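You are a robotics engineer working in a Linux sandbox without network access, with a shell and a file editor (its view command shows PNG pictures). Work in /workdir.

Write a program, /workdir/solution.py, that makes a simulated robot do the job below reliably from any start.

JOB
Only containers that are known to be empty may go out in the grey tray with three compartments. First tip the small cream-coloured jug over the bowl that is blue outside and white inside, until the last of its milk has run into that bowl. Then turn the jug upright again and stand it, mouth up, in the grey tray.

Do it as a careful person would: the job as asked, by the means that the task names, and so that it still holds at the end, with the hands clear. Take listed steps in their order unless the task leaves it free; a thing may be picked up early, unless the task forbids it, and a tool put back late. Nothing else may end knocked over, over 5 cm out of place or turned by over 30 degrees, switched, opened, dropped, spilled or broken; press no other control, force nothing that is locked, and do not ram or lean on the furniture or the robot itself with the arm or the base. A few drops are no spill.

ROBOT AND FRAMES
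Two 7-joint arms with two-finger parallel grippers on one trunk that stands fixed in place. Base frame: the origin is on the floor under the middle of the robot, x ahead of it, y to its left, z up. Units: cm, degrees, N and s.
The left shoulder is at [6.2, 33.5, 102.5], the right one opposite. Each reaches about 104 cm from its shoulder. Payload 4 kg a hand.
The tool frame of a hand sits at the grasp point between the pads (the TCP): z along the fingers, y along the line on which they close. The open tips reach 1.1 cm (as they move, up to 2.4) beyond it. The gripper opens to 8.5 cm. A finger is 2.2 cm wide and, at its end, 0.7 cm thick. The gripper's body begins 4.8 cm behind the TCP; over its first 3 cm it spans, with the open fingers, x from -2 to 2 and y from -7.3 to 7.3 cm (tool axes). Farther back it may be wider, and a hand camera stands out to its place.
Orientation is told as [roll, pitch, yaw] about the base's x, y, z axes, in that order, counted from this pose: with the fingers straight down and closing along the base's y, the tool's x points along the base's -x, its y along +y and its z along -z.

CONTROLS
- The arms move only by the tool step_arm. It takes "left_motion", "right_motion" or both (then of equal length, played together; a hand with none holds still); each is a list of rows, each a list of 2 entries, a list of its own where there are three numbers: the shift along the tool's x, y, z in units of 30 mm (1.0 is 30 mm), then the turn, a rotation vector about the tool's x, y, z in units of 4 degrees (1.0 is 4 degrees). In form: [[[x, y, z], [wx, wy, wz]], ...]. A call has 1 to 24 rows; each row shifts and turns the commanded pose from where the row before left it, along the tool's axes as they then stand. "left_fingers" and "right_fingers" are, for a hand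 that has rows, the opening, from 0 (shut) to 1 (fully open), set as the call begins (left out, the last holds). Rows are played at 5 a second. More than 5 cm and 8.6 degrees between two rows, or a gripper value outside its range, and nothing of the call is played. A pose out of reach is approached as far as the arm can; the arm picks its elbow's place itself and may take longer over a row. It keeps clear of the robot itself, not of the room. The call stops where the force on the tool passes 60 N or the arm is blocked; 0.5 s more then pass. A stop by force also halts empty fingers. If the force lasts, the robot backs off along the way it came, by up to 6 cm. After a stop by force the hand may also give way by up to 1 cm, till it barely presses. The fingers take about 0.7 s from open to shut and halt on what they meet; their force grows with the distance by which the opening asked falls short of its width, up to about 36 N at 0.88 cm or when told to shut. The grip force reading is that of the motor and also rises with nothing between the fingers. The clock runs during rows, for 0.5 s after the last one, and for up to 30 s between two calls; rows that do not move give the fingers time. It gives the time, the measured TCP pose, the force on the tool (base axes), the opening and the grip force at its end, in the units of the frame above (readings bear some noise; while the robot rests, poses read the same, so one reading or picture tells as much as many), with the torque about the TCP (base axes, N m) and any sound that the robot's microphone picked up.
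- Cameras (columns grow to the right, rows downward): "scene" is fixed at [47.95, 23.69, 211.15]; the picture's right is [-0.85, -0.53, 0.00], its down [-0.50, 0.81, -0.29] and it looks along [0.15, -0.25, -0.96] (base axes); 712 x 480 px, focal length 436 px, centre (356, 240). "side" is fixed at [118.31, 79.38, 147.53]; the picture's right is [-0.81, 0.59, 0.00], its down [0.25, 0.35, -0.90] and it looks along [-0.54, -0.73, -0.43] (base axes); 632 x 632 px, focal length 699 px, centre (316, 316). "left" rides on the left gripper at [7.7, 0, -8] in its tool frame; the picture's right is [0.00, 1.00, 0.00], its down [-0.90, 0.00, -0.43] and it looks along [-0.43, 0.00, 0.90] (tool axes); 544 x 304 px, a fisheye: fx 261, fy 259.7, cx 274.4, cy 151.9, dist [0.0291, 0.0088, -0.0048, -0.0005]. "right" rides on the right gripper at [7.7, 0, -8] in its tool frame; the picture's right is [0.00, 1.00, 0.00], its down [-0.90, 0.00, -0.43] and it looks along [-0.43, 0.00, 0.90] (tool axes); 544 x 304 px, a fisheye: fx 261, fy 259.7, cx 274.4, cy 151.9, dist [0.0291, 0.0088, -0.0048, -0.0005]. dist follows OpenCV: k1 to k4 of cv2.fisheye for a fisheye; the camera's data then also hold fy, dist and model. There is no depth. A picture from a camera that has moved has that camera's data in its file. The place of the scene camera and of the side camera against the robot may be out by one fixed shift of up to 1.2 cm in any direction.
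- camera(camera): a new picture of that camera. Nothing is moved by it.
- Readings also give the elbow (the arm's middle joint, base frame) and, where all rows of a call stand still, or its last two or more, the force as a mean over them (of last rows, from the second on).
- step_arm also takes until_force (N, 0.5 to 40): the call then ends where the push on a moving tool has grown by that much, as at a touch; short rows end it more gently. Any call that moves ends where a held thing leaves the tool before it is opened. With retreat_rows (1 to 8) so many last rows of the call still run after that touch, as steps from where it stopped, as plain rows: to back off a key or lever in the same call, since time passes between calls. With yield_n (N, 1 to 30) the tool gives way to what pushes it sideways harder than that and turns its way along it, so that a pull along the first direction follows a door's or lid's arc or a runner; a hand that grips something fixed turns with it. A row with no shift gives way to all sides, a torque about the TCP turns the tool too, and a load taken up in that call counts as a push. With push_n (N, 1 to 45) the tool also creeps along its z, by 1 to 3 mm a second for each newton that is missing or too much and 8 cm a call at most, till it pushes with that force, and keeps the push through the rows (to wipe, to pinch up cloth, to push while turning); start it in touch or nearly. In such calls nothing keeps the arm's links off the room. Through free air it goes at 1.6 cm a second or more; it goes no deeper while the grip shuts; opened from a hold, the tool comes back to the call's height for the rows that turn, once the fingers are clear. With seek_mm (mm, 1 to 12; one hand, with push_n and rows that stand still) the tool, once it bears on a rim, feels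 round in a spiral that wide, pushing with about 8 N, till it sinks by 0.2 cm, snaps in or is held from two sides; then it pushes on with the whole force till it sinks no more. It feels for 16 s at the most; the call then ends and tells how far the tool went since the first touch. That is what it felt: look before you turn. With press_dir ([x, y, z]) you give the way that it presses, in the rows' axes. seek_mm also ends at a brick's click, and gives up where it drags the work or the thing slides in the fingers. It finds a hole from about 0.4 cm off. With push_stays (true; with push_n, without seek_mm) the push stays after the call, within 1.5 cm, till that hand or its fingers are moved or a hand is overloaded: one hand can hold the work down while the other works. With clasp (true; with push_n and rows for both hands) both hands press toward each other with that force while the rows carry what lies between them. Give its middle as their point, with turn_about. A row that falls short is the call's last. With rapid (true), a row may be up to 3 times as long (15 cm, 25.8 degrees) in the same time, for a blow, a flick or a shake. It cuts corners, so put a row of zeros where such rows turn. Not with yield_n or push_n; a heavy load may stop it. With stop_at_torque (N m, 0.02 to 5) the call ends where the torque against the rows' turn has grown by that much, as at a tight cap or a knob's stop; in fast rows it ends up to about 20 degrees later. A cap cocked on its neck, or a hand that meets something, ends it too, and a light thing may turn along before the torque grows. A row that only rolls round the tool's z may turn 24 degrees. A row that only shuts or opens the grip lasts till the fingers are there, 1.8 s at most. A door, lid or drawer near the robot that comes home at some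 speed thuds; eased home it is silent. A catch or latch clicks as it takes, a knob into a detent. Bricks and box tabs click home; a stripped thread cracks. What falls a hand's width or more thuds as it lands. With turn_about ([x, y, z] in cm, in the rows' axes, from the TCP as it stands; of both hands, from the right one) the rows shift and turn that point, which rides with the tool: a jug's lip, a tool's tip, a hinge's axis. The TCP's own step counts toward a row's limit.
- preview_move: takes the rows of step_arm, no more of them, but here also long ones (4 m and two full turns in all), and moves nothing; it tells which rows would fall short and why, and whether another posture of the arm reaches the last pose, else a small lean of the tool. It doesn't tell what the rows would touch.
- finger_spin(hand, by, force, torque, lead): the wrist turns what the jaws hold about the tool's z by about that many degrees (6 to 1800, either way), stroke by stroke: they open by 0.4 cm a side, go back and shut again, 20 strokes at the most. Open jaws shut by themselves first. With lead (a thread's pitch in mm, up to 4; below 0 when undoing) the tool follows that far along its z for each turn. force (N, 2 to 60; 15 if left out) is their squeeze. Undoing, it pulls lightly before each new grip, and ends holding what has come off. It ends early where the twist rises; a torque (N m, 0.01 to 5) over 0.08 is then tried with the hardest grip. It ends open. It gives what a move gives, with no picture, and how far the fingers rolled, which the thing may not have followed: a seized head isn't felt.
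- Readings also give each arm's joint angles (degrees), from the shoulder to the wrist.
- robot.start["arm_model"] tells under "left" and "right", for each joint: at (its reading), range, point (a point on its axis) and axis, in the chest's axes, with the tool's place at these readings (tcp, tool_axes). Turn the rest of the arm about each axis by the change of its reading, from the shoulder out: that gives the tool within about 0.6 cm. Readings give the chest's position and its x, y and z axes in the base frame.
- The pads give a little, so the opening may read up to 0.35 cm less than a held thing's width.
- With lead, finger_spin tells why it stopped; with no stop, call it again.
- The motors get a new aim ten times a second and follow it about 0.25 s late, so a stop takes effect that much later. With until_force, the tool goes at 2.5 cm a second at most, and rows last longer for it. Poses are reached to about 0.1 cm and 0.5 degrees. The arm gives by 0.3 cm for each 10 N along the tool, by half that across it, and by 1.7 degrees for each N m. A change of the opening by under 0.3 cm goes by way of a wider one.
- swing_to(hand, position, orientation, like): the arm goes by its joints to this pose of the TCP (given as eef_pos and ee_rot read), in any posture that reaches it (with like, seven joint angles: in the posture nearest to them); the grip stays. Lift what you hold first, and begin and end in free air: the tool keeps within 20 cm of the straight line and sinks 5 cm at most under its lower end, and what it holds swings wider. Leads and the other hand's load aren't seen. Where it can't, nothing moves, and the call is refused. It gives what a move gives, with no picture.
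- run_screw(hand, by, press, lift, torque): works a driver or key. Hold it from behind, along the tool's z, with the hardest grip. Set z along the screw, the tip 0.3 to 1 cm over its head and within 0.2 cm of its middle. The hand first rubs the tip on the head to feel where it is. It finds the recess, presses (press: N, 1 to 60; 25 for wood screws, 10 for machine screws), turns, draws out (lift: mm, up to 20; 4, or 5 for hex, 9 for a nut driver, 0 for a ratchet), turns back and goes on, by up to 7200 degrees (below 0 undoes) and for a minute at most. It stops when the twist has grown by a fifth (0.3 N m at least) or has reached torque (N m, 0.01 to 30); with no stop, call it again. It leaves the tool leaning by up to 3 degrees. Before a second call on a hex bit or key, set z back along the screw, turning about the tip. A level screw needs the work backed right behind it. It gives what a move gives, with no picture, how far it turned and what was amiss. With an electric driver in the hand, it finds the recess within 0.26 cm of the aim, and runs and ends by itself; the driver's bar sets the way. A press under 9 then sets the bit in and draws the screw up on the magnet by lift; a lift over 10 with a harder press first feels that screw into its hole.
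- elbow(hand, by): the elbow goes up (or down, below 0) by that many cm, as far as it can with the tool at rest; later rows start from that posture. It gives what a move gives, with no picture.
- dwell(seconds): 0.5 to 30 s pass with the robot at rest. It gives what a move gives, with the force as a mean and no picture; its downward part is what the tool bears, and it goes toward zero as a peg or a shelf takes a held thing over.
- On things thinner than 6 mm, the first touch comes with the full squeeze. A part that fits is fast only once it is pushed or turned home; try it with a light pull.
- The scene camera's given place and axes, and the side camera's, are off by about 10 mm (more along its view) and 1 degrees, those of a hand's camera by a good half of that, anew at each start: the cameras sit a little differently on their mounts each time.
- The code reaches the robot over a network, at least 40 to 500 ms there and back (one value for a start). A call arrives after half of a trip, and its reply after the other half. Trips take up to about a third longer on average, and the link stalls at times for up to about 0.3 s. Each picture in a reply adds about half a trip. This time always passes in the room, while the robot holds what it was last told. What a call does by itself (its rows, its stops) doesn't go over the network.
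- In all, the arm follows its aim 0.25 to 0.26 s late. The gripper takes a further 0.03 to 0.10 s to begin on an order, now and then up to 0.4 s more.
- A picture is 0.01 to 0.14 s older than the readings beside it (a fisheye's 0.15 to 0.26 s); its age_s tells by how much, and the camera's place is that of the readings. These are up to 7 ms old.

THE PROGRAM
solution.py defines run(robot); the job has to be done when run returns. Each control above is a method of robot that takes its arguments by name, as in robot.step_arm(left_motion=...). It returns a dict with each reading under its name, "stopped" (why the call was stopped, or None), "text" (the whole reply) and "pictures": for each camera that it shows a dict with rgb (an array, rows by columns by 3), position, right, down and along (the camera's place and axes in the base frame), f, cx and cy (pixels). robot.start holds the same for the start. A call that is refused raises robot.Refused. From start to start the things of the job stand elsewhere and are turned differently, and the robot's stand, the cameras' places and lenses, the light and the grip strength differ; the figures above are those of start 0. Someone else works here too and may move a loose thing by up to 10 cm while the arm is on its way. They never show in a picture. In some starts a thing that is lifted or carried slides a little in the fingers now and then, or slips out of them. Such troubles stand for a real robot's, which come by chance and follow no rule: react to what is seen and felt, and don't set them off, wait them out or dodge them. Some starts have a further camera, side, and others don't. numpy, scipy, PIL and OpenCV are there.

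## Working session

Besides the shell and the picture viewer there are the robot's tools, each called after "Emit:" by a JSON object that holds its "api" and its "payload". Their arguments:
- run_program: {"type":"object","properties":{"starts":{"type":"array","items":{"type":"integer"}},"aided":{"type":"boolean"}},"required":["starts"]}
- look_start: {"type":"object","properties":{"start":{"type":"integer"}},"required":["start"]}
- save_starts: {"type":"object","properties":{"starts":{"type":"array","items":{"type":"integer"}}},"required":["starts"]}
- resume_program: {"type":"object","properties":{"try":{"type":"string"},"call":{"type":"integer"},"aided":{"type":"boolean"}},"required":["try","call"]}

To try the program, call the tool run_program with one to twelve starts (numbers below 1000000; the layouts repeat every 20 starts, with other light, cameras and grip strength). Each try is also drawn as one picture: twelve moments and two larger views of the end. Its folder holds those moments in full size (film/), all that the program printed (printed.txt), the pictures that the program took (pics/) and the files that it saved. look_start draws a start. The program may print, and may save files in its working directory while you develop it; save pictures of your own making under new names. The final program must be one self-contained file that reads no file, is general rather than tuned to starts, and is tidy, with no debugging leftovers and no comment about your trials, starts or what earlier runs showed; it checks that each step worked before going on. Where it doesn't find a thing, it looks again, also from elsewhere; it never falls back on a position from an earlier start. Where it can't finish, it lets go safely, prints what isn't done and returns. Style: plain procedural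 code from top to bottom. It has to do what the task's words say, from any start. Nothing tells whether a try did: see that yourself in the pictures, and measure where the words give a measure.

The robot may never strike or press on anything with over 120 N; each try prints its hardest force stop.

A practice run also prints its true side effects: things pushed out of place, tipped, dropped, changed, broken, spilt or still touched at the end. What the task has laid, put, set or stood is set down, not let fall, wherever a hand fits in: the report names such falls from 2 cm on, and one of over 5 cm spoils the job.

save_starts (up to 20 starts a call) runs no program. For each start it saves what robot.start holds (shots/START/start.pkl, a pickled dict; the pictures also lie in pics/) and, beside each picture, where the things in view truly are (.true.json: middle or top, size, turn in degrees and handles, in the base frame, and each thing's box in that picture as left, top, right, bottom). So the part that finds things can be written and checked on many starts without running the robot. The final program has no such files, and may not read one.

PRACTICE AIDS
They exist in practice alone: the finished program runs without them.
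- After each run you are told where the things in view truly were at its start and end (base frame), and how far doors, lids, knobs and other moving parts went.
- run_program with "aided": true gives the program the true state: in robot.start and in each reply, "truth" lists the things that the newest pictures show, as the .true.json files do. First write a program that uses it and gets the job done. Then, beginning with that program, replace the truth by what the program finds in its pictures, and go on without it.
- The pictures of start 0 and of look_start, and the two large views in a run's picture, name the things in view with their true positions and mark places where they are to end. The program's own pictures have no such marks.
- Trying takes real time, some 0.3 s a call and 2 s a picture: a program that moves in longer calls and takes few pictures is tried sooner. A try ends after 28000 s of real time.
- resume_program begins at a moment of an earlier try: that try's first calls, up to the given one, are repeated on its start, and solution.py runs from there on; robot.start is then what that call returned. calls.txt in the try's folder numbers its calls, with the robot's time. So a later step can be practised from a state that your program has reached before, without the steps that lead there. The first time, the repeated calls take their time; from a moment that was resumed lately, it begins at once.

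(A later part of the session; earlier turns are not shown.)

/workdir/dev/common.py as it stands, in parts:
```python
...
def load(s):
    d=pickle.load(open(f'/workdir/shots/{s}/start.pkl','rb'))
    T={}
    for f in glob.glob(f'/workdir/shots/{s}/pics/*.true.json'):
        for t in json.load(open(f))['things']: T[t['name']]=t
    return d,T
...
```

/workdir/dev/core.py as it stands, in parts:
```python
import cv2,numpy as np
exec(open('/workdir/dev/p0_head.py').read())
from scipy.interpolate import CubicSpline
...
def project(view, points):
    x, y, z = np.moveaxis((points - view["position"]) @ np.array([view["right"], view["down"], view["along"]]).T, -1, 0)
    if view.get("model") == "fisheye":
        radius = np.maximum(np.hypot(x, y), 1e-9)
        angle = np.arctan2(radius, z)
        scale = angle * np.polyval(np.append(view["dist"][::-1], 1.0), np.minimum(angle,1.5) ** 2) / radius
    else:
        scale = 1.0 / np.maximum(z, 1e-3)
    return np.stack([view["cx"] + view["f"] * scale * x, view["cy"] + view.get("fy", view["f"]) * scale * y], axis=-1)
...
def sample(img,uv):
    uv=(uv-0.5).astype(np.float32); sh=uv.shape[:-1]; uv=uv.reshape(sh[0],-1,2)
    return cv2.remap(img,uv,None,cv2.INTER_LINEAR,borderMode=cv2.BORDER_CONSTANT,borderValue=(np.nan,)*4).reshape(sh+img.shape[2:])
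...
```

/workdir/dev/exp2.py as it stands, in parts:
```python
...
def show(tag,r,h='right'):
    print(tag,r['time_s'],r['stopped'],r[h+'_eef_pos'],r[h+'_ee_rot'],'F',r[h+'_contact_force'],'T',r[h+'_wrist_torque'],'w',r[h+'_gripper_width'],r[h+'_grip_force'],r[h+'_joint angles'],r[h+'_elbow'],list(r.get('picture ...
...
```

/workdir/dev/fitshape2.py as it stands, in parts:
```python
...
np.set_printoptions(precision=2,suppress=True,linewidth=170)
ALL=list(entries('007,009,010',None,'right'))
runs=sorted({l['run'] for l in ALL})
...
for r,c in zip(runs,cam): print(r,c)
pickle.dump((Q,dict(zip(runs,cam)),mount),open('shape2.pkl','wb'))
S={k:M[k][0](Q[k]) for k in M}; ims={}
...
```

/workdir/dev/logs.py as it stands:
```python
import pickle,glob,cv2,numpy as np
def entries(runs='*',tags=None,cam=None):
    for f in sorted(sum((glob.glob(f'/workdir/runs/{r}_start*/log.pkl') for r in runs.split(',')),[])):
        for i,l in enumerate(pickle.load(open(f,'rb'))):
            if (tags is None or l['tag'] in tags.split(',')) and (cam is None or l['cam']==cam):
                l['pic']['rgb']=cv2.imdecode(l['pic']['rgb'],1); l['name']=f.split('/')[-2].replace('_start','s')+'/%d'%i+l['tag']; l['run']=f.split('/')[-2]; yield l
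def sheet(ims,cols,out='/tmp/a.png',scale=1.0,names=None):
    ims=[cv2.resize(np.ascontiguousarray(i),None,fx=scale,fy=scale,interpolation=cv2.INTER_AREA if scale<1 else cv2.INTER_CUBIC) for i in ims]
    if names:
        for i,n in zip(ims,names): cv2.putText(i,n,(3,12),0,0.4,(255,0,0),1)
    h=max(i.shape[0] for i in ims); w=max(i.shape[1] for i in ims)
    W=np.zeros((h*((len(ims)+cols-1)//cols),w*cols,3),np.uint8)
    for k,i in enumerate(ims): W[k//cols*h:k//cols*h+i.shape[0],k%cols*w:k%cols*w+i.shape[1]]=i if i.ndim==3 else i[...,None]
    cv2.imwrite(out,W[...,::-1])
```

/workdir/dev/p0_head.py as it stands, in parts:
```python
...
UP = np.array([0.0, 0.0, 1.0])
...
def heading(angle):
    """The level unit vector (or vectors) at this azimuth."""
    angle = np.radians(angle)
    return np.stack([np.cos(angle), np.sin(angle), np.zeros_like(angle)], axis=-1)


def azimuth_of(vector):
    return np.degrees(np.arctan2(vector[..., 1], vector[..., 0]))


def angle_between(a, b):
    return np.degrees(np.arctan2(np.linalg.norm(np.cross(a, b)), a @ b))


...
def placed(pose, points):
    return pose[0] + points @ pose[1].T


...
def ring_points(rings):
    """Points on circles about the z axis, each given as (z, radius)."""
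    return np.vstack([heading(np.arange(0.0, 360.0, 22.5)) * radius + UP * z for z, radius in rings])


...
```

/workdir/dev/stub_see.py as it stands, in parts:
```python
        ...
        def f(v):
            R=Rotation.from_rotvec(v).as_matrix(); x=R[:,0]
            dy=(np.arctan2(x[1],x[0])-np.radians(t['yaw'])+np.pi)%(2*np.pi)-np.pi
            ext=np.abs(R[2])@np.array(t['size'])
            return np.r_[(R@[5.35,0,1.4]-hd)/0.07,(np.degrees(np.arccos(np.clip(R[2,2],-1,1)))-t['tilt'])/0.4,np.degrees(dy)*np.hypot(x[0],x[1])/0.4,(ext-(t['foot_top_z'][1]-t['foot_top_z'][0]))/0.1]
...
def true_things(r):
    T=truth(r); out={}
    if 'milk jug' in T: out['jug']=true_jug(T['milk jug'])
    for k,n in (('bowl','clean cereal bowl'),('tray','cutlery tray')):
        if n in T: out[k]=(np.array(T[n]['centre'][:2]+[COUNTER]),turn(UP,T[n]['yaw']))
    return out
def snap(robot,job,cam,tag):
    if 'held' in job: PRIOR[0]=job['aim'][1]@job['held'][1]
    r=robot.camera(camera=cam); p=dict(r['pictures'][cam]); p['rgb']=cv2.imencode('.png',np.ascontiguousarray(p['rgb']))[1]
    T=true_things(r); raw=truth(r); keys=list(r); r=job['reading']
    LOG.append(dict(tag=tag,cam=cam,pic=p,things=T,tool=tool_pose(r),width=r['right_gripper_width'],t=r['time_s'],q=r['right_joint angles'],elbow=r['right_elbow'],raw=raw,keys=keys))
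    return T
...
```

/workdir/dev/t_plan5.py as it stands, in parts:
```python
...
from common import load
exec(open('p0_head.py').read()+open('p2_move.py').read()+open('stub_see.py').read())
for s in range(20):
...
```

View /tmp/a.png

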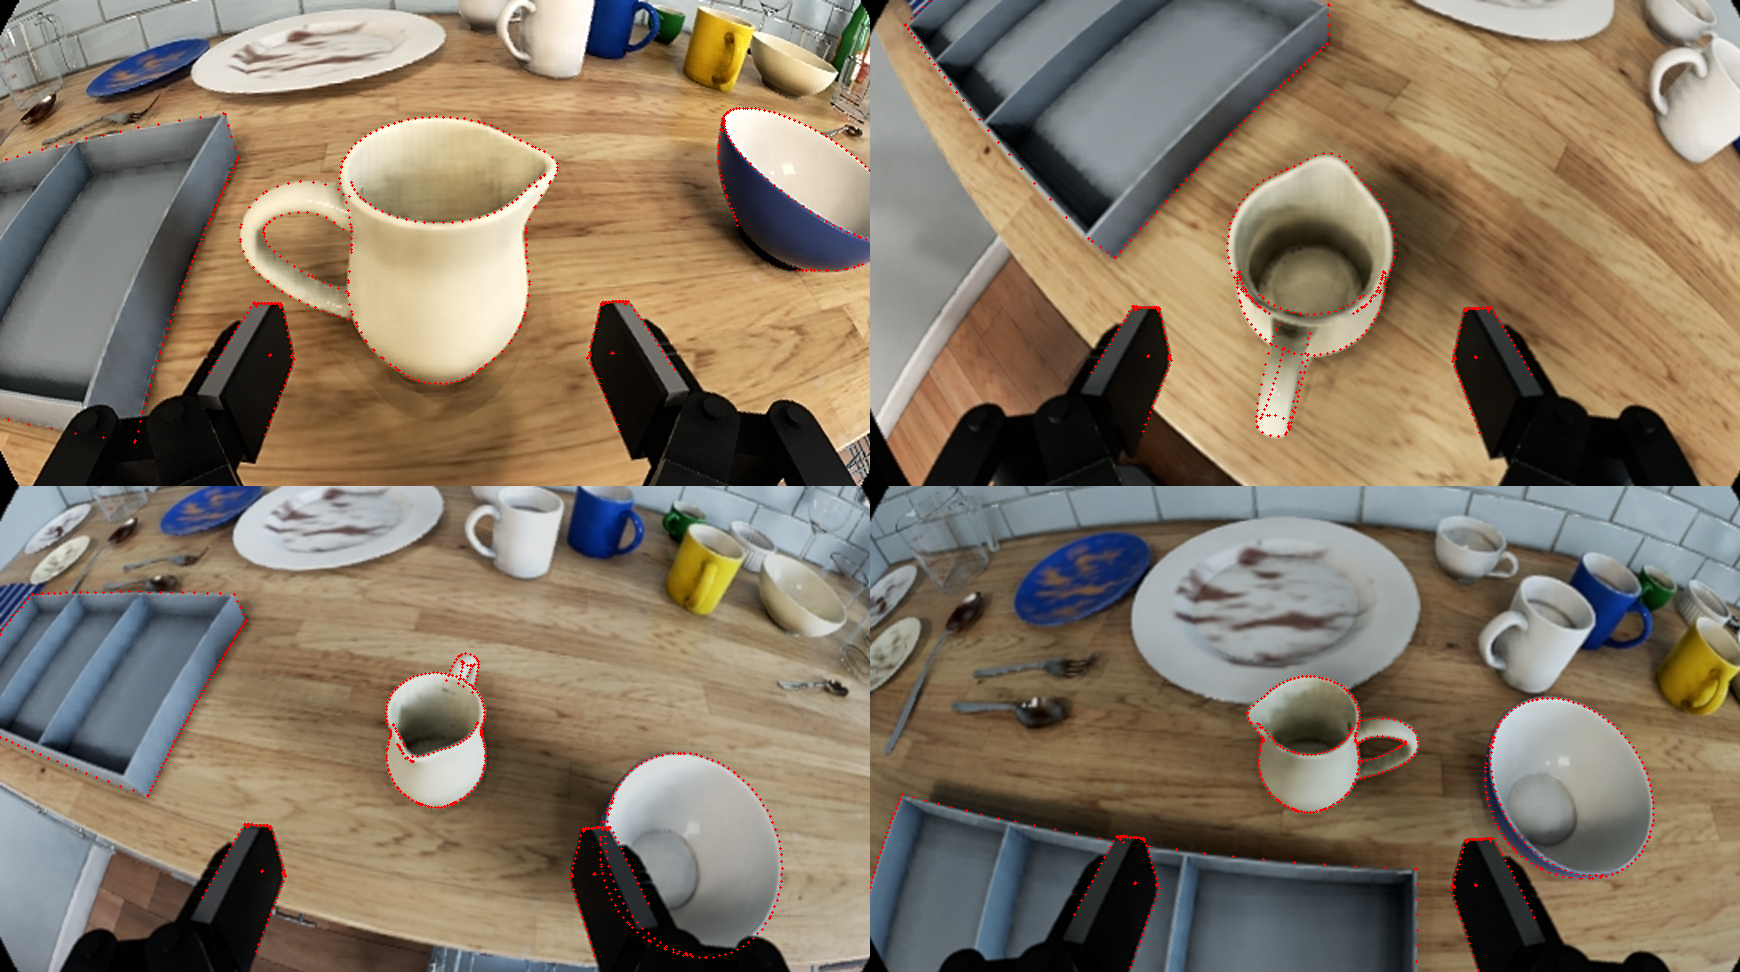

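```bash
cd /workdir/dev; cat > t_col.py <<'E'
from core import *; from logs import *; from common import load
exec(open('stub_see.py').read())
import matplotlib; matplotlib.use('Agg'); import matplotlib.pyplot as plt
V=[(l['name'],l['pic'],l['things']) for l in entries('007,009,010','survey,view,pre,dry','right')]
V+=[(l['name'],l['pic'],l['things']) for l in entries('007,009,010','survey','left')]
W=[]
for s in range(20):
    d,T=load(s); W.append((str(s),d['pictures']['scene'],true_things({'truth':list(T.values())})))
fig,ax=plt.subplots(2,2,figsize=(16,11))
for row,VV in enumerate((V,W)):
  for name,p,T in VV:
    lg=np.log(cv2.GaussianBlur(p['rgb'].astype(np.float32),(0,0),1)+8)
    sets={}
    if 'jug' in T: sets['y']=placed(T['jug'],ring_points([(1.5,2),(4,2.5),(7,2),(9,2)]))
    if 'bowl' in T:
        sets['r']=placed(T['bowl'],ring_points([(6.8,3),(6.8,6)]))
        a=azimuth_of(p['position']-T['bowl'][0]); e=angle_between(p['position']-T['bowl'][0],UP)
        if e>35 and not name.endswith('dry'): sets['b']=T['bowl'][0]+heading(a+np.linspace(-40,40,9))*7.07+5*UP
    if 'tray' in T: sets['k']=placed(T['tray'],np.array([(x,y,3) for x in np.linspace(-21,21,8) for y in (-9,-3,3,9)]))
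    sets['g']=np.array([(x,y,91) for x in np.linspace(72,98,6) for y in np.linspace(-75,-58,5)])
    for c,P in sets.items():
        s=sample(lg,project(p,P)); s=s[~np.isnan(s[:,0])]; s=s[s[:,1]>3.3]
        if len(s): ax[row,0].plot(s[:,0]-s[:,1],s[:,1]-s[:,2],c+'.',ms=2); ax[row,1].plot(s[:,0]-s[:,2],s[:,1],c+'.',ms=2)
for a in ax[:,0]: a.set_xlim(-.5,.5); a.set_ylim(-.8,.7); a.grid(); a.set_xlabel('R-G'); a.set_ylabel('G-B')
for a in ax[:,1]: a.grid(); a.set_xlim(-1.2,1.2); a.set_xlabel('R-B'); a.set_ylabel('G')
plt.tight_layout(); plt.savefig('/tmp/a.png')
E
python t_col.py 2>&1 | tail -3
```

```text
    import matplotlib; matplotlib.use('Agg'); import matplotlib.pyplot as plt
    ^^^^^^^^^^^^^^^^^
ModuleNotFoundError: No module named 'matplotlib'
```

View /tmp/a.png

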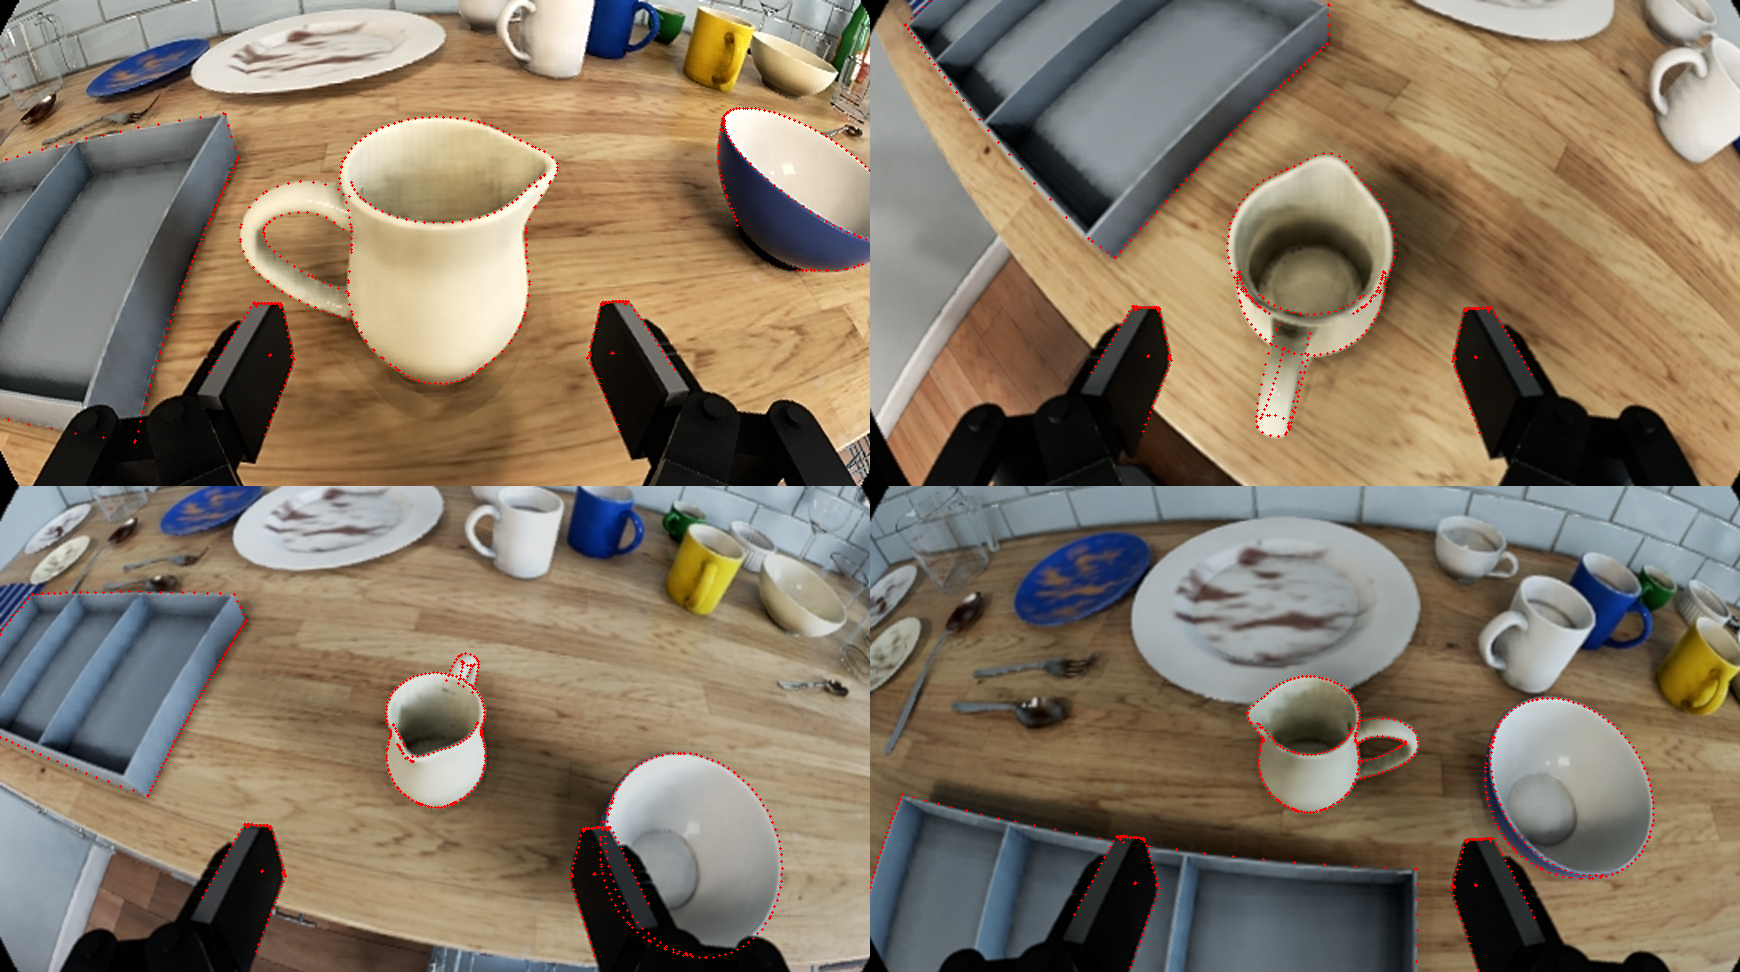

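```bash
cd /workdir/dev; cat > t_col.py <<'E'
from core import *; from logs import *; from common import load
exec(open('stub_see.py').read())
V=[(l['name'],l['pic'],l['things']) for l in entries('007,009,010','survey,view,pre','right')]
U=[(l['name'],l['pic'],l['things']) for l in entries('007,009,010','survey','left')]
W=[]
for s in range(20):
    d,T=load(s); W.append((str(s),d['pictures']['scene'],true_things({'truth':list(T.values())})))
np.set_printoptions(precision=2,suppress=True,linewidth=170)
for row,VV in enumerate((V,U,W)):
  D={}
  for name,p,T in VV:
    lg=np.log(cv2.GaussianBlur(p['rgb'].astype(np.float32),(0,0),1)+8)
    sets={}
    if 'jug' in T: sets['jug']=placed(T['jug'],ring_points([(1.5,1.5),(4,2),(7,1.5),(9,1.5)]))
    if 'bowl' in T:
        sets['white']=placed(T['bowl'],ring_points([(6.8,3),(6.8,5)]))
        a=azimuth_of(p['position']-T['bowl'][0]); e=angle_between(p['position']-T['bowl'][0],UP)
        if e>45: sets['blue']=T['bowl'][0]+heading(a+np.linspace(-40,40,9))*6.8+4.5*UP
    if 'tray' in T: sets['tray']=placed(T['tray'],np.array([(x,y,3) for x in np.linspace(-20,20,8) for y in (-8,-3,3,8)]))
    sets['wood']=np.array([(x,y,91) for x in np.linspace(72,98,6) for y in np.linspace(-72,-58,5)])
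    for c,P in sets.items():
        s=sample(lg,project(p,P)); s=s[~np.isnan(s[:,0])]; s=s[s[:,1]>3.3]
        if len(s)>6: D.setdefault(c,[]).append(np.percentile(np.c_[s[:,0]-s[:,1],s[:,1]-s[:,2],s[:,1]],[10,50,90],axis=0))
  print(['right','left','scene'][row])
  for c in D:
    d=np.array(D[c]); print(' %-6s'%c,len(d),*[' | %s p10min %.2f med %s p90max %.2f'%(n,np.percentile(d[:,0,k],3),np.percentile(d[:,1,k],[0,50,100]),np.percentile(d[:,2,k],97)) for k,n in enumerate(('RG','GB','G'))])
E
python t_col.py 2>&1 | tail -22
```

```text
right
 jug    51  | RG p10min -0.05 med [-0.04  0.04  0.13] p90max 0.18  | GB p10min 0.01 med [0.02 0.17 0.3 ] p90max 0.48  | G p10min 3.71 med [4.36 5.18 5.57] p90max 5.56
 white  40  | RG p10min -0.08 med [-0.07  0.01  0.07] p90max 0.08  | GB p10min -0.02 med [0.   0.05 0.1 ] p90max 0.14  | G p10min 4.23 med [5.04 5.34 5.52] p90max 5.57
 tray   46  | RG p10min -0.27 med [-0.18 -0.09 -0.01] p90max -0.01  | GB p10min -0.21 med [-0.16 -0.05  0.02] p90max 0.02  | G p10min 4.01 med [4.23 4.74 4.93] p90max 5.14
 wood   32  | RG p10min 0.02 med [0.06 0.15 0.23] p90max 0.27  | GB p10min 0.08 med [0.11 0.3  0.39] p90max 0.40  | G p10min 4.85 med [4.91 5.17 5.37] p90max 5.47
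 blue   9  | RG p10min -0.23 med [-0.18 -0.03  0.21] p90max 0.22  | GB p10min -0.50 med [-0.48 -0.34  0.13] p90max 0.29  | G p10min 3.35 med [3.54 3.78 4.44] p90max 5.03
left
 jug    12  | RG p10min 0.01 med [0.05 0.08 0.12] p90max 0.15  | GB p10min 0.11 med [0.16 0.2  0.26] p90max 0.33  | G p10min 4.61 med [4.86 5.26 5.36] p90max 5.56
 white  12  | RG p10min -0.01 med [0.   0.04 0.07] p90max 0.13  | GB p10min -0.05 med [-0.01  0.06  0.1 ] p90max 0.18  | G p10min 4.14 med [5.07 5.29 5.56] p90max 5.57
 blue   10  | RG p10min -0.23 med [-0.22 -0.13 -0.02] p90max 0.10  | GB p10min -0.54 med [-0.53 -0.43 -0.29] p90max -0.04  | G p10min 3.37 med [3.58 3.85 4.28] p90max 4.62
 tray   12  | RG p10min -0.17 med [-0.13 -0.07 -0.02] p90max -0.02  | GB p10min -0.17 med [-0.14 -0.03  0.01] p90max 0.01  | G p10min 3.64 med [4.46 4.66 4.87] p90max 5.19
 wood   12  | RG p10min -0.01 med [0.04 0.13 0.2 ] p90max 0.23  | GB p10min -0.01 med [0.07 0.24 0.3 ] p90max 0.34  | G p10min 4.14 med [4.99 5.24 5.42] p90max 5.56
scene
 jug    20  | RG p10min 0.00 med [0.02 0.09 0.24] p90max 0.31  | GB p10min 0.04 med [0.13 0.24 0.36] p90max 0.48  | G p10min 3.79 med [4.09 4.82 5.14] p90max 5.49
 white  20  | RG p10min -0.06 med [-0.04  0.02  0.06] p90max 0.23  | GB p10min -0.03 med [-0.01  0.04  0.1 ] p90max 0.35  | G p10min 4.23 med [4.39 5.13 5.42] p90max 5.57
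 tray   20  | RG p10min -0.22 med [-0.16 -0.08 -0.03] p90max -0.01  | GB p10min -0.20 med [-0.14 -0.08  0.01] p90max 0.02  | G p10min 3.72 med [4.28 4.56 4.88] p90max 5.06
 wood   20  | RG p10min 0.04 med [0.04 0.17 0.23] p90max 0.30  | GB p10min 0.10 med [0.14 0.26 0.35] p90max 0.40  | G p10min 4.61 med [4.68 5.12 5.33] p90max 5.38
```

```bash
cd /workdir/dev; cat > p0_head.py <<'E'
"""Empty the milk jug into the blue and white bowl, then stand it in the grey tray.

The right hand takes the jug from the side, with one finger through the handle and the other under the spout,
so that a roll of the wrist pours. Things are found by fitting their outlines in the pictures of that hand's camera.
Lengths are in cm and angles in degrees, in the base frame unless a name says otherwise.
A pose is a pair (position, axes). A thing's frame is under the middle of its foot; the jug's x points to its handle.
"""
import cv2
import numpy as np
from scipy import ndimage
from scipy.interpolate import CubicSpline
from scipy.spatial.transform import Rotation, Slerp

UP = np.array([0.0, 0.0, 1.0])
FINGERS_DOWN = np.diag([-1.0, 1.0, -1.0])
STILL = [[0.0, 0.0, 0.0], [0.0, 0.0, 0.0]]

# The counter and the things of the job. Walls and the handle are given as (radius, height).
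COUNTER = 91.0
JUG_WALL = [(2.75, 0.15), (3.03, 1.0), (3.54, 2.5), (3.74, 4.0), (3.46, 5.5), (3.17, 7.0), (3.06, 8.3), (3.12, 9.6)]
JUG_HANDLE = [(3.11, 7.77), (4.8, 8.78), (6.66, 7.89), (7.19, 6.49), (6.25, 4.4), (4.84, 3.1), (3.56, 2.3)]
JUG_HEIGHT, JUG_NECK = 10.03, 8.6
SPOUT_TIP = np.array([-3.9, 0.0, JUG_HEIGHT])
LOOP_RADIUS, LOOP_HEIGHT = 4.0, 6.2
BOWL_WALL = [(3.4, 0.05), (4.02, 0.8), (4.75, 1.6), (6.03, 3.0), (7.07, 5.0), (7.45, 6.6)]
BOWL_RADIUS, BOWL_HEIGHT = 7.45, 6.8
TRAY_LENGTH, TRAY_WIDTH, TRAY_HEIGHT, TRAY_FLOOR = 47.0, 23.6, 4.2, 0.4

# The arm: the wrist lies this far behind the TCP and works within this span from the shoulder.
HAND_LENGTH = 31.0
WRIST_SPAN = (31.0, 71.3)

# The way of working. Nothing runs out of the jug up to DRY_TILT, and all of it does from EMPTY_TILT on.
STAND_OFF = 7.0
CARRY_LEVEL = COUNTER + 11.0
DRY_TILT, EMPTY_TILT, POUR_TILT = 55.0, 120.0, 132.0

# A map of the counter, seen from above.
CELL = 0.5
MAP_X, MAP_Y = np.meshgrid(np.arange(45.0, 125.0, CELL), np.arange(-85.0, 75.0, CELL), indexing="ij")
MAP_XY = np.stack([MAP_X, MAP_Y], axis=-1)


# ---------------------------------------------------------------- geometry

def wrap(angle):
    return (angle + 180.0) % 360.0 - 180.0


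def unit(vectors):
    return vectors / np.maximum(np.linalg.norm(vectors, axis=-1, keepdims=True), 1e-9)


def heading(angle):
    """The level unit vector (or vectors) at this azimuth."""
    angle = np.radians(angle)
    return np.stack([np.cos(angle), np.sin(angle), np.zeros_like(angle)], axis=-1)


def azimuth_of(vector):
    return np.degrees(np.arctan2(vector[..., 1], vector[..., 0]))


def angle_between(a, b):
    return np.degrees(np.arctan2(np.linalg.norm(np.cross(a, b)), a @ b))


def turn(axis, angle):
    return Rotation.from_rotvec(np.radians(angle) * unit(axis)).as_matrix()


def hand_axes(azimuth, dip):
    """Tool axes with the fingers along this azimuth, dipped below level, and the camera on top."""
    z = heading(azimuth) * np.cos(np.radians(dip)) - UP * np.sin(np.radians(dip))
    y = heading(azimuth - 90.0)
    return np.stack([np.cross(y, z), y, z], axis=1)


def placed(pose, points):
    return pose[0] + points @ pose[1].T


def compose(outer, inner):
    return placed(outer, inner[0]), outer[1] @ inner[1]


def inverse(pose):
    return -pose[1].T @ pose[0], pose[1].T


def shifted(pose, shift):
    return pose[0] + shift, pose[1]


def backed_off(pose, distance):
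    return shifted(pose, -distance * pose[1][:, 2])


def turned(pose, angle):
    """The pose turned about the vertical through its own position."""
    return pose[0], turn(UP, angle) @ pose[1]


def nudged(pose, step, pivot):
    """The pose after a step (shift and rotation vector) along its own axes, turning about a point of its own."""
    axes = Rotation.from_rotvec(step[3:], degrees=True).as_matrix()
    return compose(pose, (step[:3] + pivot - axes @ pivot, axes))


def yaw_of(pose):
    return azimuth_of(pose[1][:, 0])


def tilt_of(pose):
    return angle_between(pose[1][:, 2], UP)


def gap(a, b):
    """The level distance between two poses."""
    return np.linalg.norm((a[0] - b[0])[:2])


def twist_between(a, b):
    return np.degrees(Rotation.from_matrix(a[1].T @ b[1]).magnitude())


# ---------------------------------------------------------------- shapes

def spline(knots, count):
    way = np.concatenate([[0.0], np.cumsum(np.linalg.norm(np.diff(knots, axis=0), axis=1))])
    return CubicSpline(way, knots)(np.linspace(0.0, way[-1], count))


def circle(radius, count):
    return radius * heading(np.linspace(0.0, 360.0, count + 1))


def rectangle(length, width, count):
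    corners = np.array([[1, 0, 0], [1, 1, 0], [-1, 1, 0], [-1, -1, 0], [1, -1, 0], [1, 0, 0]]) * [length, width, 0] / 2
    return np.linspace(corners[:-1], corners[1:], count, axis=1).reshape(-1, 3)


def loft(line, profile, normal=UP):
    """A grid of points: the profile (outward, along the normal) swept along a line that is square to the normal."""
    outward = unit(np.cross(np.gradient(line, axis=0), normal))
    return line[:, None] + outward[:, None] * profile[:, :1] + normal * profile[:, 1:]


def vessel(wall, height, lip):
    """The outside of a round vessel with a rounded lip."""
    radius = wall[-1][0] + 0.03
    top = (radius - lip, height - lip) + circle(lip, 12)[:7, :2]
    profile = np.vstack([(wall[0][0] - 0.2, 0.0), spline(wall, 24), top, (radius - 2.0 * lip, height - 0.6)])
    return circle(1.0, 72)[:, None] * profile[:, :1] + UP * profile[:, 1:]


def skin(grid):
    """A grid of points with the surface's normal beside each."""
    return np.concatenate([grid, unit(np.cross(np.gradient(grid, axis=0), np.gradient(grid, axis=1)))], axis=-1)


def jug_shape():
    body = vessel(JUG_WALL, JUG_HEIGHT, 0.17)
    spout = np.exp(-(wrap(azimuth_of(body) - 180.0) / 17.6) ** 2) * np.clip((body[..., 2] - 8.0) / 2.0, 0.0, 1.0)
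    body += 0.76 * spout[..., None] * unit(body * [1.0, 1.0, 0.0])
    line = np.insert(spline(JUG_HANDLE, 24), 1, 0.0, axis=1)
    handle = loft(line, circle(1.0, 12)[:, :2] * [0.44, 0.67], np.array([0.0, -1.0, 0.0]))
    return {"skins": [skin(body), skin(handle)], "wall": JUG_WALL, "rim": circle(3.0, 24)[1:] + JUG_HEIGHT * UP}


def bowl_shape():
    return {"skins": [skin(vessel(BOWL_WALL, BOWL_HEIGHT, 0.08))], "wall": BOWL_WALL,
            "rim": circle(BOWL_RADIUS - 0.1, 48)[1:] + BOWL_HEIGHT * UP}


def tray_shape():
    edge = rectangle(TRAY_LENGTH - 0.2, TRAY_WIDTH - 0.2, 20)
    profile = np.array([(-0.1, 0.0), (0.0, 0.0)] + [(0.1, z) for z in np.linspace(0.1, TRAY_HEIGHT - 0.1, 4)]
                       + [(0.0, TRAY_HEIGHT), (-0.1, TRAY_HEIGHT)])
    return {"skins": [skin(loft(edge, profile))], "wall": [(0.0, 0.0)], "rim": edge[1::2] + TRAY_HEIGHT * UP}


def fingertip_shape():
    """The ends of the open fingers, in the tool frame."""
    profile = np.array([(0.05, z) for z in np.linspace(0.0, 0.97, 8)] + [(0.0, 1.02), (-0.1, 1.02)])
    tip = loft(rectangle(1.88, 0.76, 12), profile) + [-0.03, 4.63, 0.0]
    return {"skins": [skin(tip), skin(tip[::-1] * [1, -1, 1])], "wall": [(0.0, 0.0)]}


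def box_points(low, high):
    """Points on the faces of a box, close enough together that no wall on the map slips between them."""
    axes = [np.linspace(a, b, int(np.ceil((b - a) / 1.4)) + 1) for a, b in zip(low, high)]
    points = np.stack(np.meshgrid(*axes), axis=-1).reshape(-1, 3)
    return points[(np.isclose(points, low) | np.isclose(points, high)).any(axis=1)]


def finger_boxes(opening):
    """The pads and the links of both fingers, in the tool frame."""
    tip = np.sqrt(5.7 ** 2 - (opening / 2 - 0.55) ** 2) - 3.2
    boxes = [box_points([-1.1, opening / 2, -2.8], [1.1, opening / 2 + 0.9, tip]),
             box_points([-1.8, opening / 2, -5.0], [1.8, opening / 2 + 3.2, -2.8]),
             box_points([-1.8, 3.0, -9.5], [1.8, 5.0 + 0.28 * opening, -5.0])]
    return boxes + [box * [1, -1, 1] for box in boxes]


def hand_points(opening):
    """The outside of the hand in the tool frame: fingers, body, cameras and wrist."""
    return np.vstack(finger_boxes(opening)
                     + [circle(3.9 if z > -28.0 else 5.0, 16) + z * UP for z in np.arange(-32.0, -8.0, 1.5)]
                     + [box_points([-5.6, -1.8, -12.5], [-3.8, 1.8, -8.6]),
                        box_points([6.0, -1.8, -11.6], [9.8, 1.8, -7.6]),
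                        box_points([3.5, -4.8, -16.6], [7.4, 4.8, -14.2])])


JUG, BOWL, TRAY, FINGERTIPS = jug_shape(), bowl_shape(), tray_shape(), fingertip_shape()
JUG_POINTS = np.vstack([grid[::4, ::3, :3].reshape(-1, 3) for grid in JUG["skins"]])
OPEN_HAND, SHUT_HAND = hand_points(8.5), hand_points(7.0)


E
cat > p1_see.py <<'E'
# ---------------------------------------------------------------- seeing

def project(view, points):
    """Pixels of the points in a fisheye picture."""
    x, y, z = np.moveaxis((points - view["position"]) @ view["axes"], -1, 0)
    radius = np.maximum(np.hypot(x, y), 1e-9)
    angle = np.arctan2(radius, z)
    scale = angle * np.polyval(np.append(view["dist"][::-1], 1.0), np.minimum(angle, 1.5) ** 2) / radius
    return np.stack([view["cx"] + view["f"] * scale * x, view["cy"] + view["fy"] * scale * y], axis=-1)


def sample(image, pixels):
    """The image's values at a list or a grid of pixels; NaN outside of it."""
    grid = (pixels - 0.5).astype(np.float32).reshape(len(pixels), -1, 2)
    values = cv2.remap(image, grid, None, cv2.INTER_LINEAR, borderValue=(np.nan,) * 4)
    return values.reshape(pixels.shape[:-1] + image.shape[2:])


def make_view(picture, tool, camera_shift):
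    """A picture with its lightness and two hues (toward red, toward yellow) and the camera's corrected place."""
    red, green, blue = np.log(cv2.GaussianBlur(picture["rgb"].astype(np.float32), (0, 0), 0.8) + 12.0).transpose(2, 0, 1)
    return dict(picture, tool=tool, position=picture["position"] + tool[1] @ camera_shift,
                axes=np.array([picture["right"], picture["down"], picture["along"]]).T,
                colours=np.dstack([(red + green + blue) / 3.0, red - green, green - blue]))


def blanked(view, blocks):
    """The view without what lies behind these convex clouds of points, given in the tool frame."""
    mask = np.zeros(view["colours"].shape[:2], np.uint8)
    for block in blocks:
        cv2.fillConvexPoly(mask, cv2.convexHull(project(view, placed(view["tool"], block)).astype(np.int32)), 1)
    mask = cv2.dilate(mask, np.ones((9, 9), np.uint8))
    return dict(view, colours=np.where(mask[..., None] > 0, np.float32(np.nan), view["colours"]))


def contrast(difference):
    """How strong an edge a difference of colours makes, from 0 toward 1."""
    size = np.linalg.norm(difference * np.array([1.0, 4.0, 2.5], np.float32), axis=-1)
    return size / (size + 0.2)


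def outline(shape, eye):
    """Points and normals, in the shape's frame, where its surface turns away from the eye and is not hidden."""
    found = []
    for grid in shape["skins"] + [grid.transpose(1, 0, 2) for grid in shape["skins"]]:
        facing = ((grid[..., :3] - eye) * grid[..., 3:]).sum(axis=-1)
        i, j = np.nonzero(facing[:-1] * facing[1:] < 0)
        share = (facing[i, j] / (facing[i, j] - facing[i + 1, j]))[:, None]
        found.append(grid[i, j] * (1.0 - share) + grid[i + 1, j] * share)
    points, normals = np.hsplit(np.vstack(found), 2)
    rays = points[:, None] + unit(eye - points)[:, None] * np.arange(0.0, 12.0, 0.6)[:, None]
    radii, heights = np.transpose(shape["wall"])
    hidden = np.hypot(rays[..., 0], rays[..., 1]) < np.interp(rays[..., 2], heights, radii, left=0.0, right=0.0) - 0.3
    return points[~hidden.any(axis=1)], normals[~hidden.any(axis=1)]


def edges_near(view, shape, pose, reach):
    """For each outline point in sight: the point, its pixel and direction, and how far off and strong the edge is."""
    points, normals = outline(shape, placed(inverse(pose), view["position"]))
    pixels = project(view, placed(pose, points))
    across = unit(project(view, placed(pose, points + 0.01 * normals)) - pixels)
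    steps = np.arange(-np.ceil(reach) - 1.0, np.ceil(reach) + 1.1, 0.5)
    colours = sample(view["colours"], pixels[:, None] + across[:, None] * steps[:, None])
    strengths, steps = contrast(colours[:, 4:] - colours[:, :-4]), steps[2:-2]
    seen = np.isfinite(strengths).all(axis=1)
    strengths = strengths[seen]
    peaks = strengths >= ndimage.maximum_filter1d(strengths, 5, axis=1)
    best = (peaks * strengths * (1.0 - 0.4 * (steps / reach) ** 2)).argmax(axis=1)
    return points[seen], pixels[seen], across[seen], steps[best], strengths[np.arange(len(best)), best]


def agreement(view, shape, pose):
    """The share of the outline in sight that lies on an edge of the picture."""
    offsets, strengths = edges_near(view, shape, pose, 5.0)[3:]
    return (np.exp(-(offsets / 2.0) ** 2) * np.minimum(strengths / 0.4, 1.0)).sum() / max(len(offsets), 40)


def fit(view, shape, pose, freedom, doubt):
    """Draw the outline onto the edges that lie within doubt cm. Freedom: the likely step along and about each axis."""
    pivot = shape["skins"][0][..., :3].mean(axis=(0, 1))
    span = max(doubt * view["f"] / np.linalg.norm(placed(pose, pivot) - view["position"]), 3.0)
    for reach in np.geomspace(min(span, 30.0), 3.0, 7):
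        points, pixels, across, offsets, strengths = edges_near(view, shape, pose, reach)
        slopes = np.stack([((project(view, placed(nudged(pose, 0.01 * step, pivot), points)) - pixels) * across).sum(1)
                           for step in np.diag(freedom)], axis=1) / 0.01
        step = np.zeros(6)
        for scale in (1.0, 0.4, 0.2):
            weights = strengths ** 2 / (reach * (1.0 + ((offsets - slopes @ step) / (scale * reach)) ** 2) ** 2)
            step = np.linalg.solve(slopes.T * weights @ slopes + np.eye(6), slopes.T * weights @ offsets)
        pose = nudged(pose, step * freedom, pivot)
    return agreement(view, shape, pose), pose


def likely_places(view, shape, floor, hue_matches, yaws, near):
    """The poses on the map where the shape's rim best lies on edges and encloses the right hue."""
    rim = shape["rim"]
    fine = ndimage.zoom(np.dstack([MAP_X, MAP_Y, np.full(MAP_X.shape, floor + rim[0, 2])]), (2, 2, 1), order=1)
    plane = cv2.resize(sample(view["colours"], project(view, fine)), MAP_X.shape[::-1], interpolation=cv2.INTER_AREA)
    along_x, along_y = np.gradient(plane, axis=(0, 1))
    strengths = [contrast(2.0 * (x * along_x + y * along_y)) for x, y, _ in heading(np.arange(0.0, 180.0, 15.0))]
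    layers = np.nan_to_num(np.array(strengths), nan=0.3)
    hues = np.where(np.isnan(plane[..., 0]), 0.5, hue_matches(plane)).astype(np.float32)
    scores = []
    for yaw in yaws:
        points = rim @ turn(UP, yaw).T
        bins = np.rint((azimuth_of(np.gradient(points, axis=0)) + 90.0) / 15.0).astype(int) % 12
        edge = sum(looked_up(layers[k], point) for k, point in zip(bins, points)) / len(points)
        hue = sum(looked_up(hues, share * point) for point in points[::2] for share in (0.4, 0.8)) / len(points)
        scores.append(edge * (0.3 + hue))
    best, which = np.max(scores, axis=0), np.argmax(scores, axis=0)
    best[np.isnan(plane[..., 0]) & (near is None)] = 0.0
    if near is not None:
        best[np.linalg.norm(MAP_XY - near[0][:2], axis=-1) > 13.0] = 0.0
    peaks = np.argwhere((best == ndimage.maximum_filter(best, 5)) & (best > 0.0))
    peaks = sorted(peaks, key=lambda peak: -best[tuple(peak)])
    return [(np.append(MAP_XY[i, j], floor), turn(UP, yaws[which[i, j]])) for i, j in peaks]


def looked_up(layer, offset):
    """For each cell of the map, the layer's value at this offset from it."""
    return np.roll(layer, np.rint(-offset[:2] / CELL).astype(int), axis=(0, 1))


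def is_cream(colours):
    return (colours[..., 1] < 0.16) & (colours[..., 2] > -0.02) & (colours[..., 2] < 0.5)


def is_white(colours):
    return (colours[..., 0] > 4.0) & (np.abs(colours[..., 1]) < 0.13) & (np.abs(colours[..., 2] - 0.04) < 0.14)


def is_blue(colours):
    return colours[..., 2] < -0.18


def is_grey(colours):
    return (colours[..., 1] + colours[..., 2] < 0.08) & (colours[..., 2] > -0.25)


def share_of(view, points, hue_matches):
    """The share of the points in sight that have the hue."""
    colours = sample(view["colours"], project(view, points))
    return hue_matches(colours).sum() / max(np.isfinite(colours[:, 0]).sum(), 4)


ON_COUNTER = np.array([1.0, 1.0, 0.0, 0.0, 0.0, 10.0])


def find_jug(view, floor, near=None):
    """The pose of the jug where it stands upright on this floor, or None."""
    fits = [(0.0, None)]
    for place in likely_places(view, JUG, floor, is_cream, [0.0], near)[:8 if near is None else 3]:
        place = fit(view, dict(JUG, skins=JUG["skins"][:1]), place, ON_COUNTER * [1, 1, 0, 0, 0, 0], 0.8)[1]
        turns = sorted((turned(place, yaw) for yaw in np.arange(0.0, 360.0, 8.0)), key=lambda pose: -agreement(view, JUG, pose))
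        fits += [fit(view, JUG, pose, ON_COUNTER, 0.6) for pose in turns[:2]]
    fits = [(score, pose) for score, pose in fits[1:] if share_of(view, placed(pose, JUG_POINTS), is_cream) > 0.6]
    score, pose = max(fits, key=lambda found: found[0], default=(0.0, None))
    LAST[:] = [score, sorted([f[0] for f in fits if gap(f[1], pose) > 2] + [0])[-1]]
    return pose if score > 0.3 else None


def find_bowl(view, near=None):
    """The pose of the bowl, or None. Unless it is sought near its last place, its blue outside must show."""
    fits = []
    for place in likely_places(view, BOWL, COUNTER, is_white, [0.0], near)[:8 if near is None else 3]:
        score, pose = fit(view, BOWL, place, ON_COUNTER * [1, 1, 0, 0, 0, 0], 1.0)
        side = heading(azimuth_of(view["position"] - pose[0]) + np.linspace(-40.0, 40.0, 9))
        if (share_of(view, placed(pose, BOWL["rim"] * [0.8, 0.8, 1.0]), is_white) > 0.6
                and (near is not None or share_of(view, pose[0] + 7.07 * side + 5.0 * UP, is_blue) > 0.5)):
            fits.append((score, pose))
    score, pose = max(fits, key=lambda found: found[0], default=(0.0, None))
    LAST[:] = [score, sorted([f[0] for f in fits if gap(f[1], pose) > 2] + [0])[-1]]
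    return pose if score > 0.3 else None


def find_tray(view, near=None):
    """The pose of the tray, or None."""
    fits = []
    for place in likely_places(view, TRAY, COUNTER, is_grey, np.arange(0.0, 180.0, 3.0), near)[:4]:
        score, pose = fit(view, TRAY, place, ON_COUNTER * [1, 1, 0, 0, 0, 0.3], 1.5)
        if share_of(view, placed(pose, TRAY["rim"] * [0.85, 0.75, 1.0]), is_grey) > 0.7:
            fits.append((score, pose))
    score, pose = max(fits, key=lambda found: found[0], default=(0.0, None))
    LAST[:] = [score, sorted([f[0] for f in fits if gap(f[1], pose) > 2] + [0])[-1]]
    return pose if score > 0.3 else None


def find_held_jug(view, held):
    """The jug's pose in the tool frame, sought about the one it last had there, or None."""
    pivot = LOOP_HEIGHT * UP
    starts = [nudged(held, np.array([0.0, 0.0, -slide, pitch, 0.0, 0.0]), pivot)
              for slide in (0.0, 0.8) for pitch in (0.0, 10.0, -10.0, 20.0, -20.0)]
    freedom = np.array([0.3, 0.4, 0.4, 6.0, 4.0, 6.0])
    score, pose = max((fit(view, JUG, compose(view["tool"], start), freedom, 0.9) for start in starts),
                      key=lambda found: found[0])
    LAST[:] = [score, 0]
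    return compose(inverse(view["tool"]), pose) if score > 0.3 else None


def find_camera_shift(view):
    """How far the camera sits from its stated place, in the tool frame, as the open fingertips show; or None."""
    starts = [shifted(view["tool"], view["tool"][1] @ [x, y, z])
              for x in (-0.7, 0.0, 0.7) for y in (-0.4, 0.4) for z in (-0.6, 0.6)]
    score, pose = max((fit(view, FINGERTIPS, start, np.array([0.5, 0.5, 0.5, 0.0, 0.0, 0.0]), 0.7) for start in starts),
                      key=lambda found: found[0])
    LAST[:] = [score, 0]
    return view["tool"][1].T @ (view["tool"][0] - pose[0]) if score > 0.3 else None


LAST = []
E
cat > t_see.py <<'E'
import sys,time
from logs import *
exec(open('p0_head.py').read()+open('p1_see.py').read())
np.set_printoptions(precision=2,suppress=True,linewidth=170)
MOUNT=(np.array([7.71,0,-8.]),None)
def toolof(l):
    p=l['pic']; R=l['tool'][1]; return p['position']-R@MOUNT[0],R
def overlay(v,shape,pose,im=None,col=(255,0,0),k=1.):
    im=cv2.resize(v['rgb'],None,fx=k,fy=k) if im is None else im
    if pose is not None:
        for u,w in edges_near(v,shape,pose,3.)[1]: cv2.circle(im,(int(u*k),int(w*k)),1,col,-1)
    return im
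if __name__=='__main__':
    Q,cam,mount=pickle.load(open('shape2.pkl','rb'))
    for l in entries('007,009,010','survey,view','right'):
        if int(l['name'].split('/')[1].rstrip('surveyiw'))>3: continue
        v=make_view(l['pic'],toolof(l),np.zeros(3)); t=time.time(); s=find_camera_shift(v)
        print(l['name'],s,np.array(LAST[:1]),l['tool'][1].T@v['axes']@cam[l['run']][:3],round(time.time()-t,2))
E
python t_see.py
```

```text
007s0/0survey [ 0.08 -0.09  0.95] [0.7] [0.08 0.05 0.85] 0.45
007s0/3view [ 0.08 -0.09  0.96] [0.7] [0.08 0.05 0.85] 0.41
007s1/0survey [ 0.39 -0.12  0.59] [0.81] [ 0.44 -0.01  0.61] 0.44
007s1/3view [ 0.38 -0.13  0.62] [0.8] [ 0.44 -0.01  0.61] 0.48
007s11/0survey [-0.44 -0.1  -0.02] [0.72] [-0.47 -0.01 -0.12] 0.43
007s11/3view [-0.41 -0.09 -0.06] [0.78] [-0.47 -0.01 -0.12] 0.45
007s2/0survey [0.25 0.14 1.06] [0.76] [0.27 0.12 1.04] 0.48
007s2/3view [0.26 0.12 1.06] [0.75] [0.27 0.12 1.04] 0.42
009s11/0survey [-0.43 -0.11 -0.03] [0.69] [-0.49  0.01 -0.14] 0.43
009s11/3view [-0.41 -0.1  -0.08] [0.78] [-0.49  0.01 -0.14] 0.26
009s9/0survey [-0.89 -0.06  0.28] [0.71] [-0.9  -0.15  0.24] 0.33
009s9/3view [-0.85 -0.08  0.28] [0.79] [-0.9  -0.15  0.24] 0.45
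010s10/0survey [-0.18  0.32  0.22] [0.68] [-0.21  0.43  0.12] 0.44
010s10/3view [-0.17  0.35  0.23] [0.65] [-0.21  0.43  0.12] 0.42
010s11/0survey [-0.43 -0.11 -0.05] [0.75] [-0.46 -0.02 -0.17] 0.42
010s11/3view [-0.39 -0.1  -0.05] [0.78] [-0.46 -0.02 -0.17] 0.42
010s12/0survey [ 0.05 -0.38 -1.6 ] [0.65] [ 0.68  0.51 -1.18] 0.37
010s12/3view [ 0.6   0.56 -1.06] [0.71] [ 0.68  0.51 -1.18] 0.48
010s18/0survey [0.21 0.37 0.62] [0.78] [0.23 0.37 0.56] 0.43
010s18/3view [0.22 0.38 0.59] [0.73] [0.23 0.37 0.56] 0.44
010s2/0survey [0.26 0.13 1.06] [0.75] [0.26 0.11 1.03] 0.37
010s2/3view [0.22 0.12 1.07] [0.67] [0.26 0.11 1.03] 0.24
010s5/0survey [ 0.55  0.63 -1.58] [0.69] [-0.36 -0.38  0.41] 0.24
010s5/3view [-0.31 -0.32  0.55] [0.7] [-0.36 -0.38  0.41] 0.47
```

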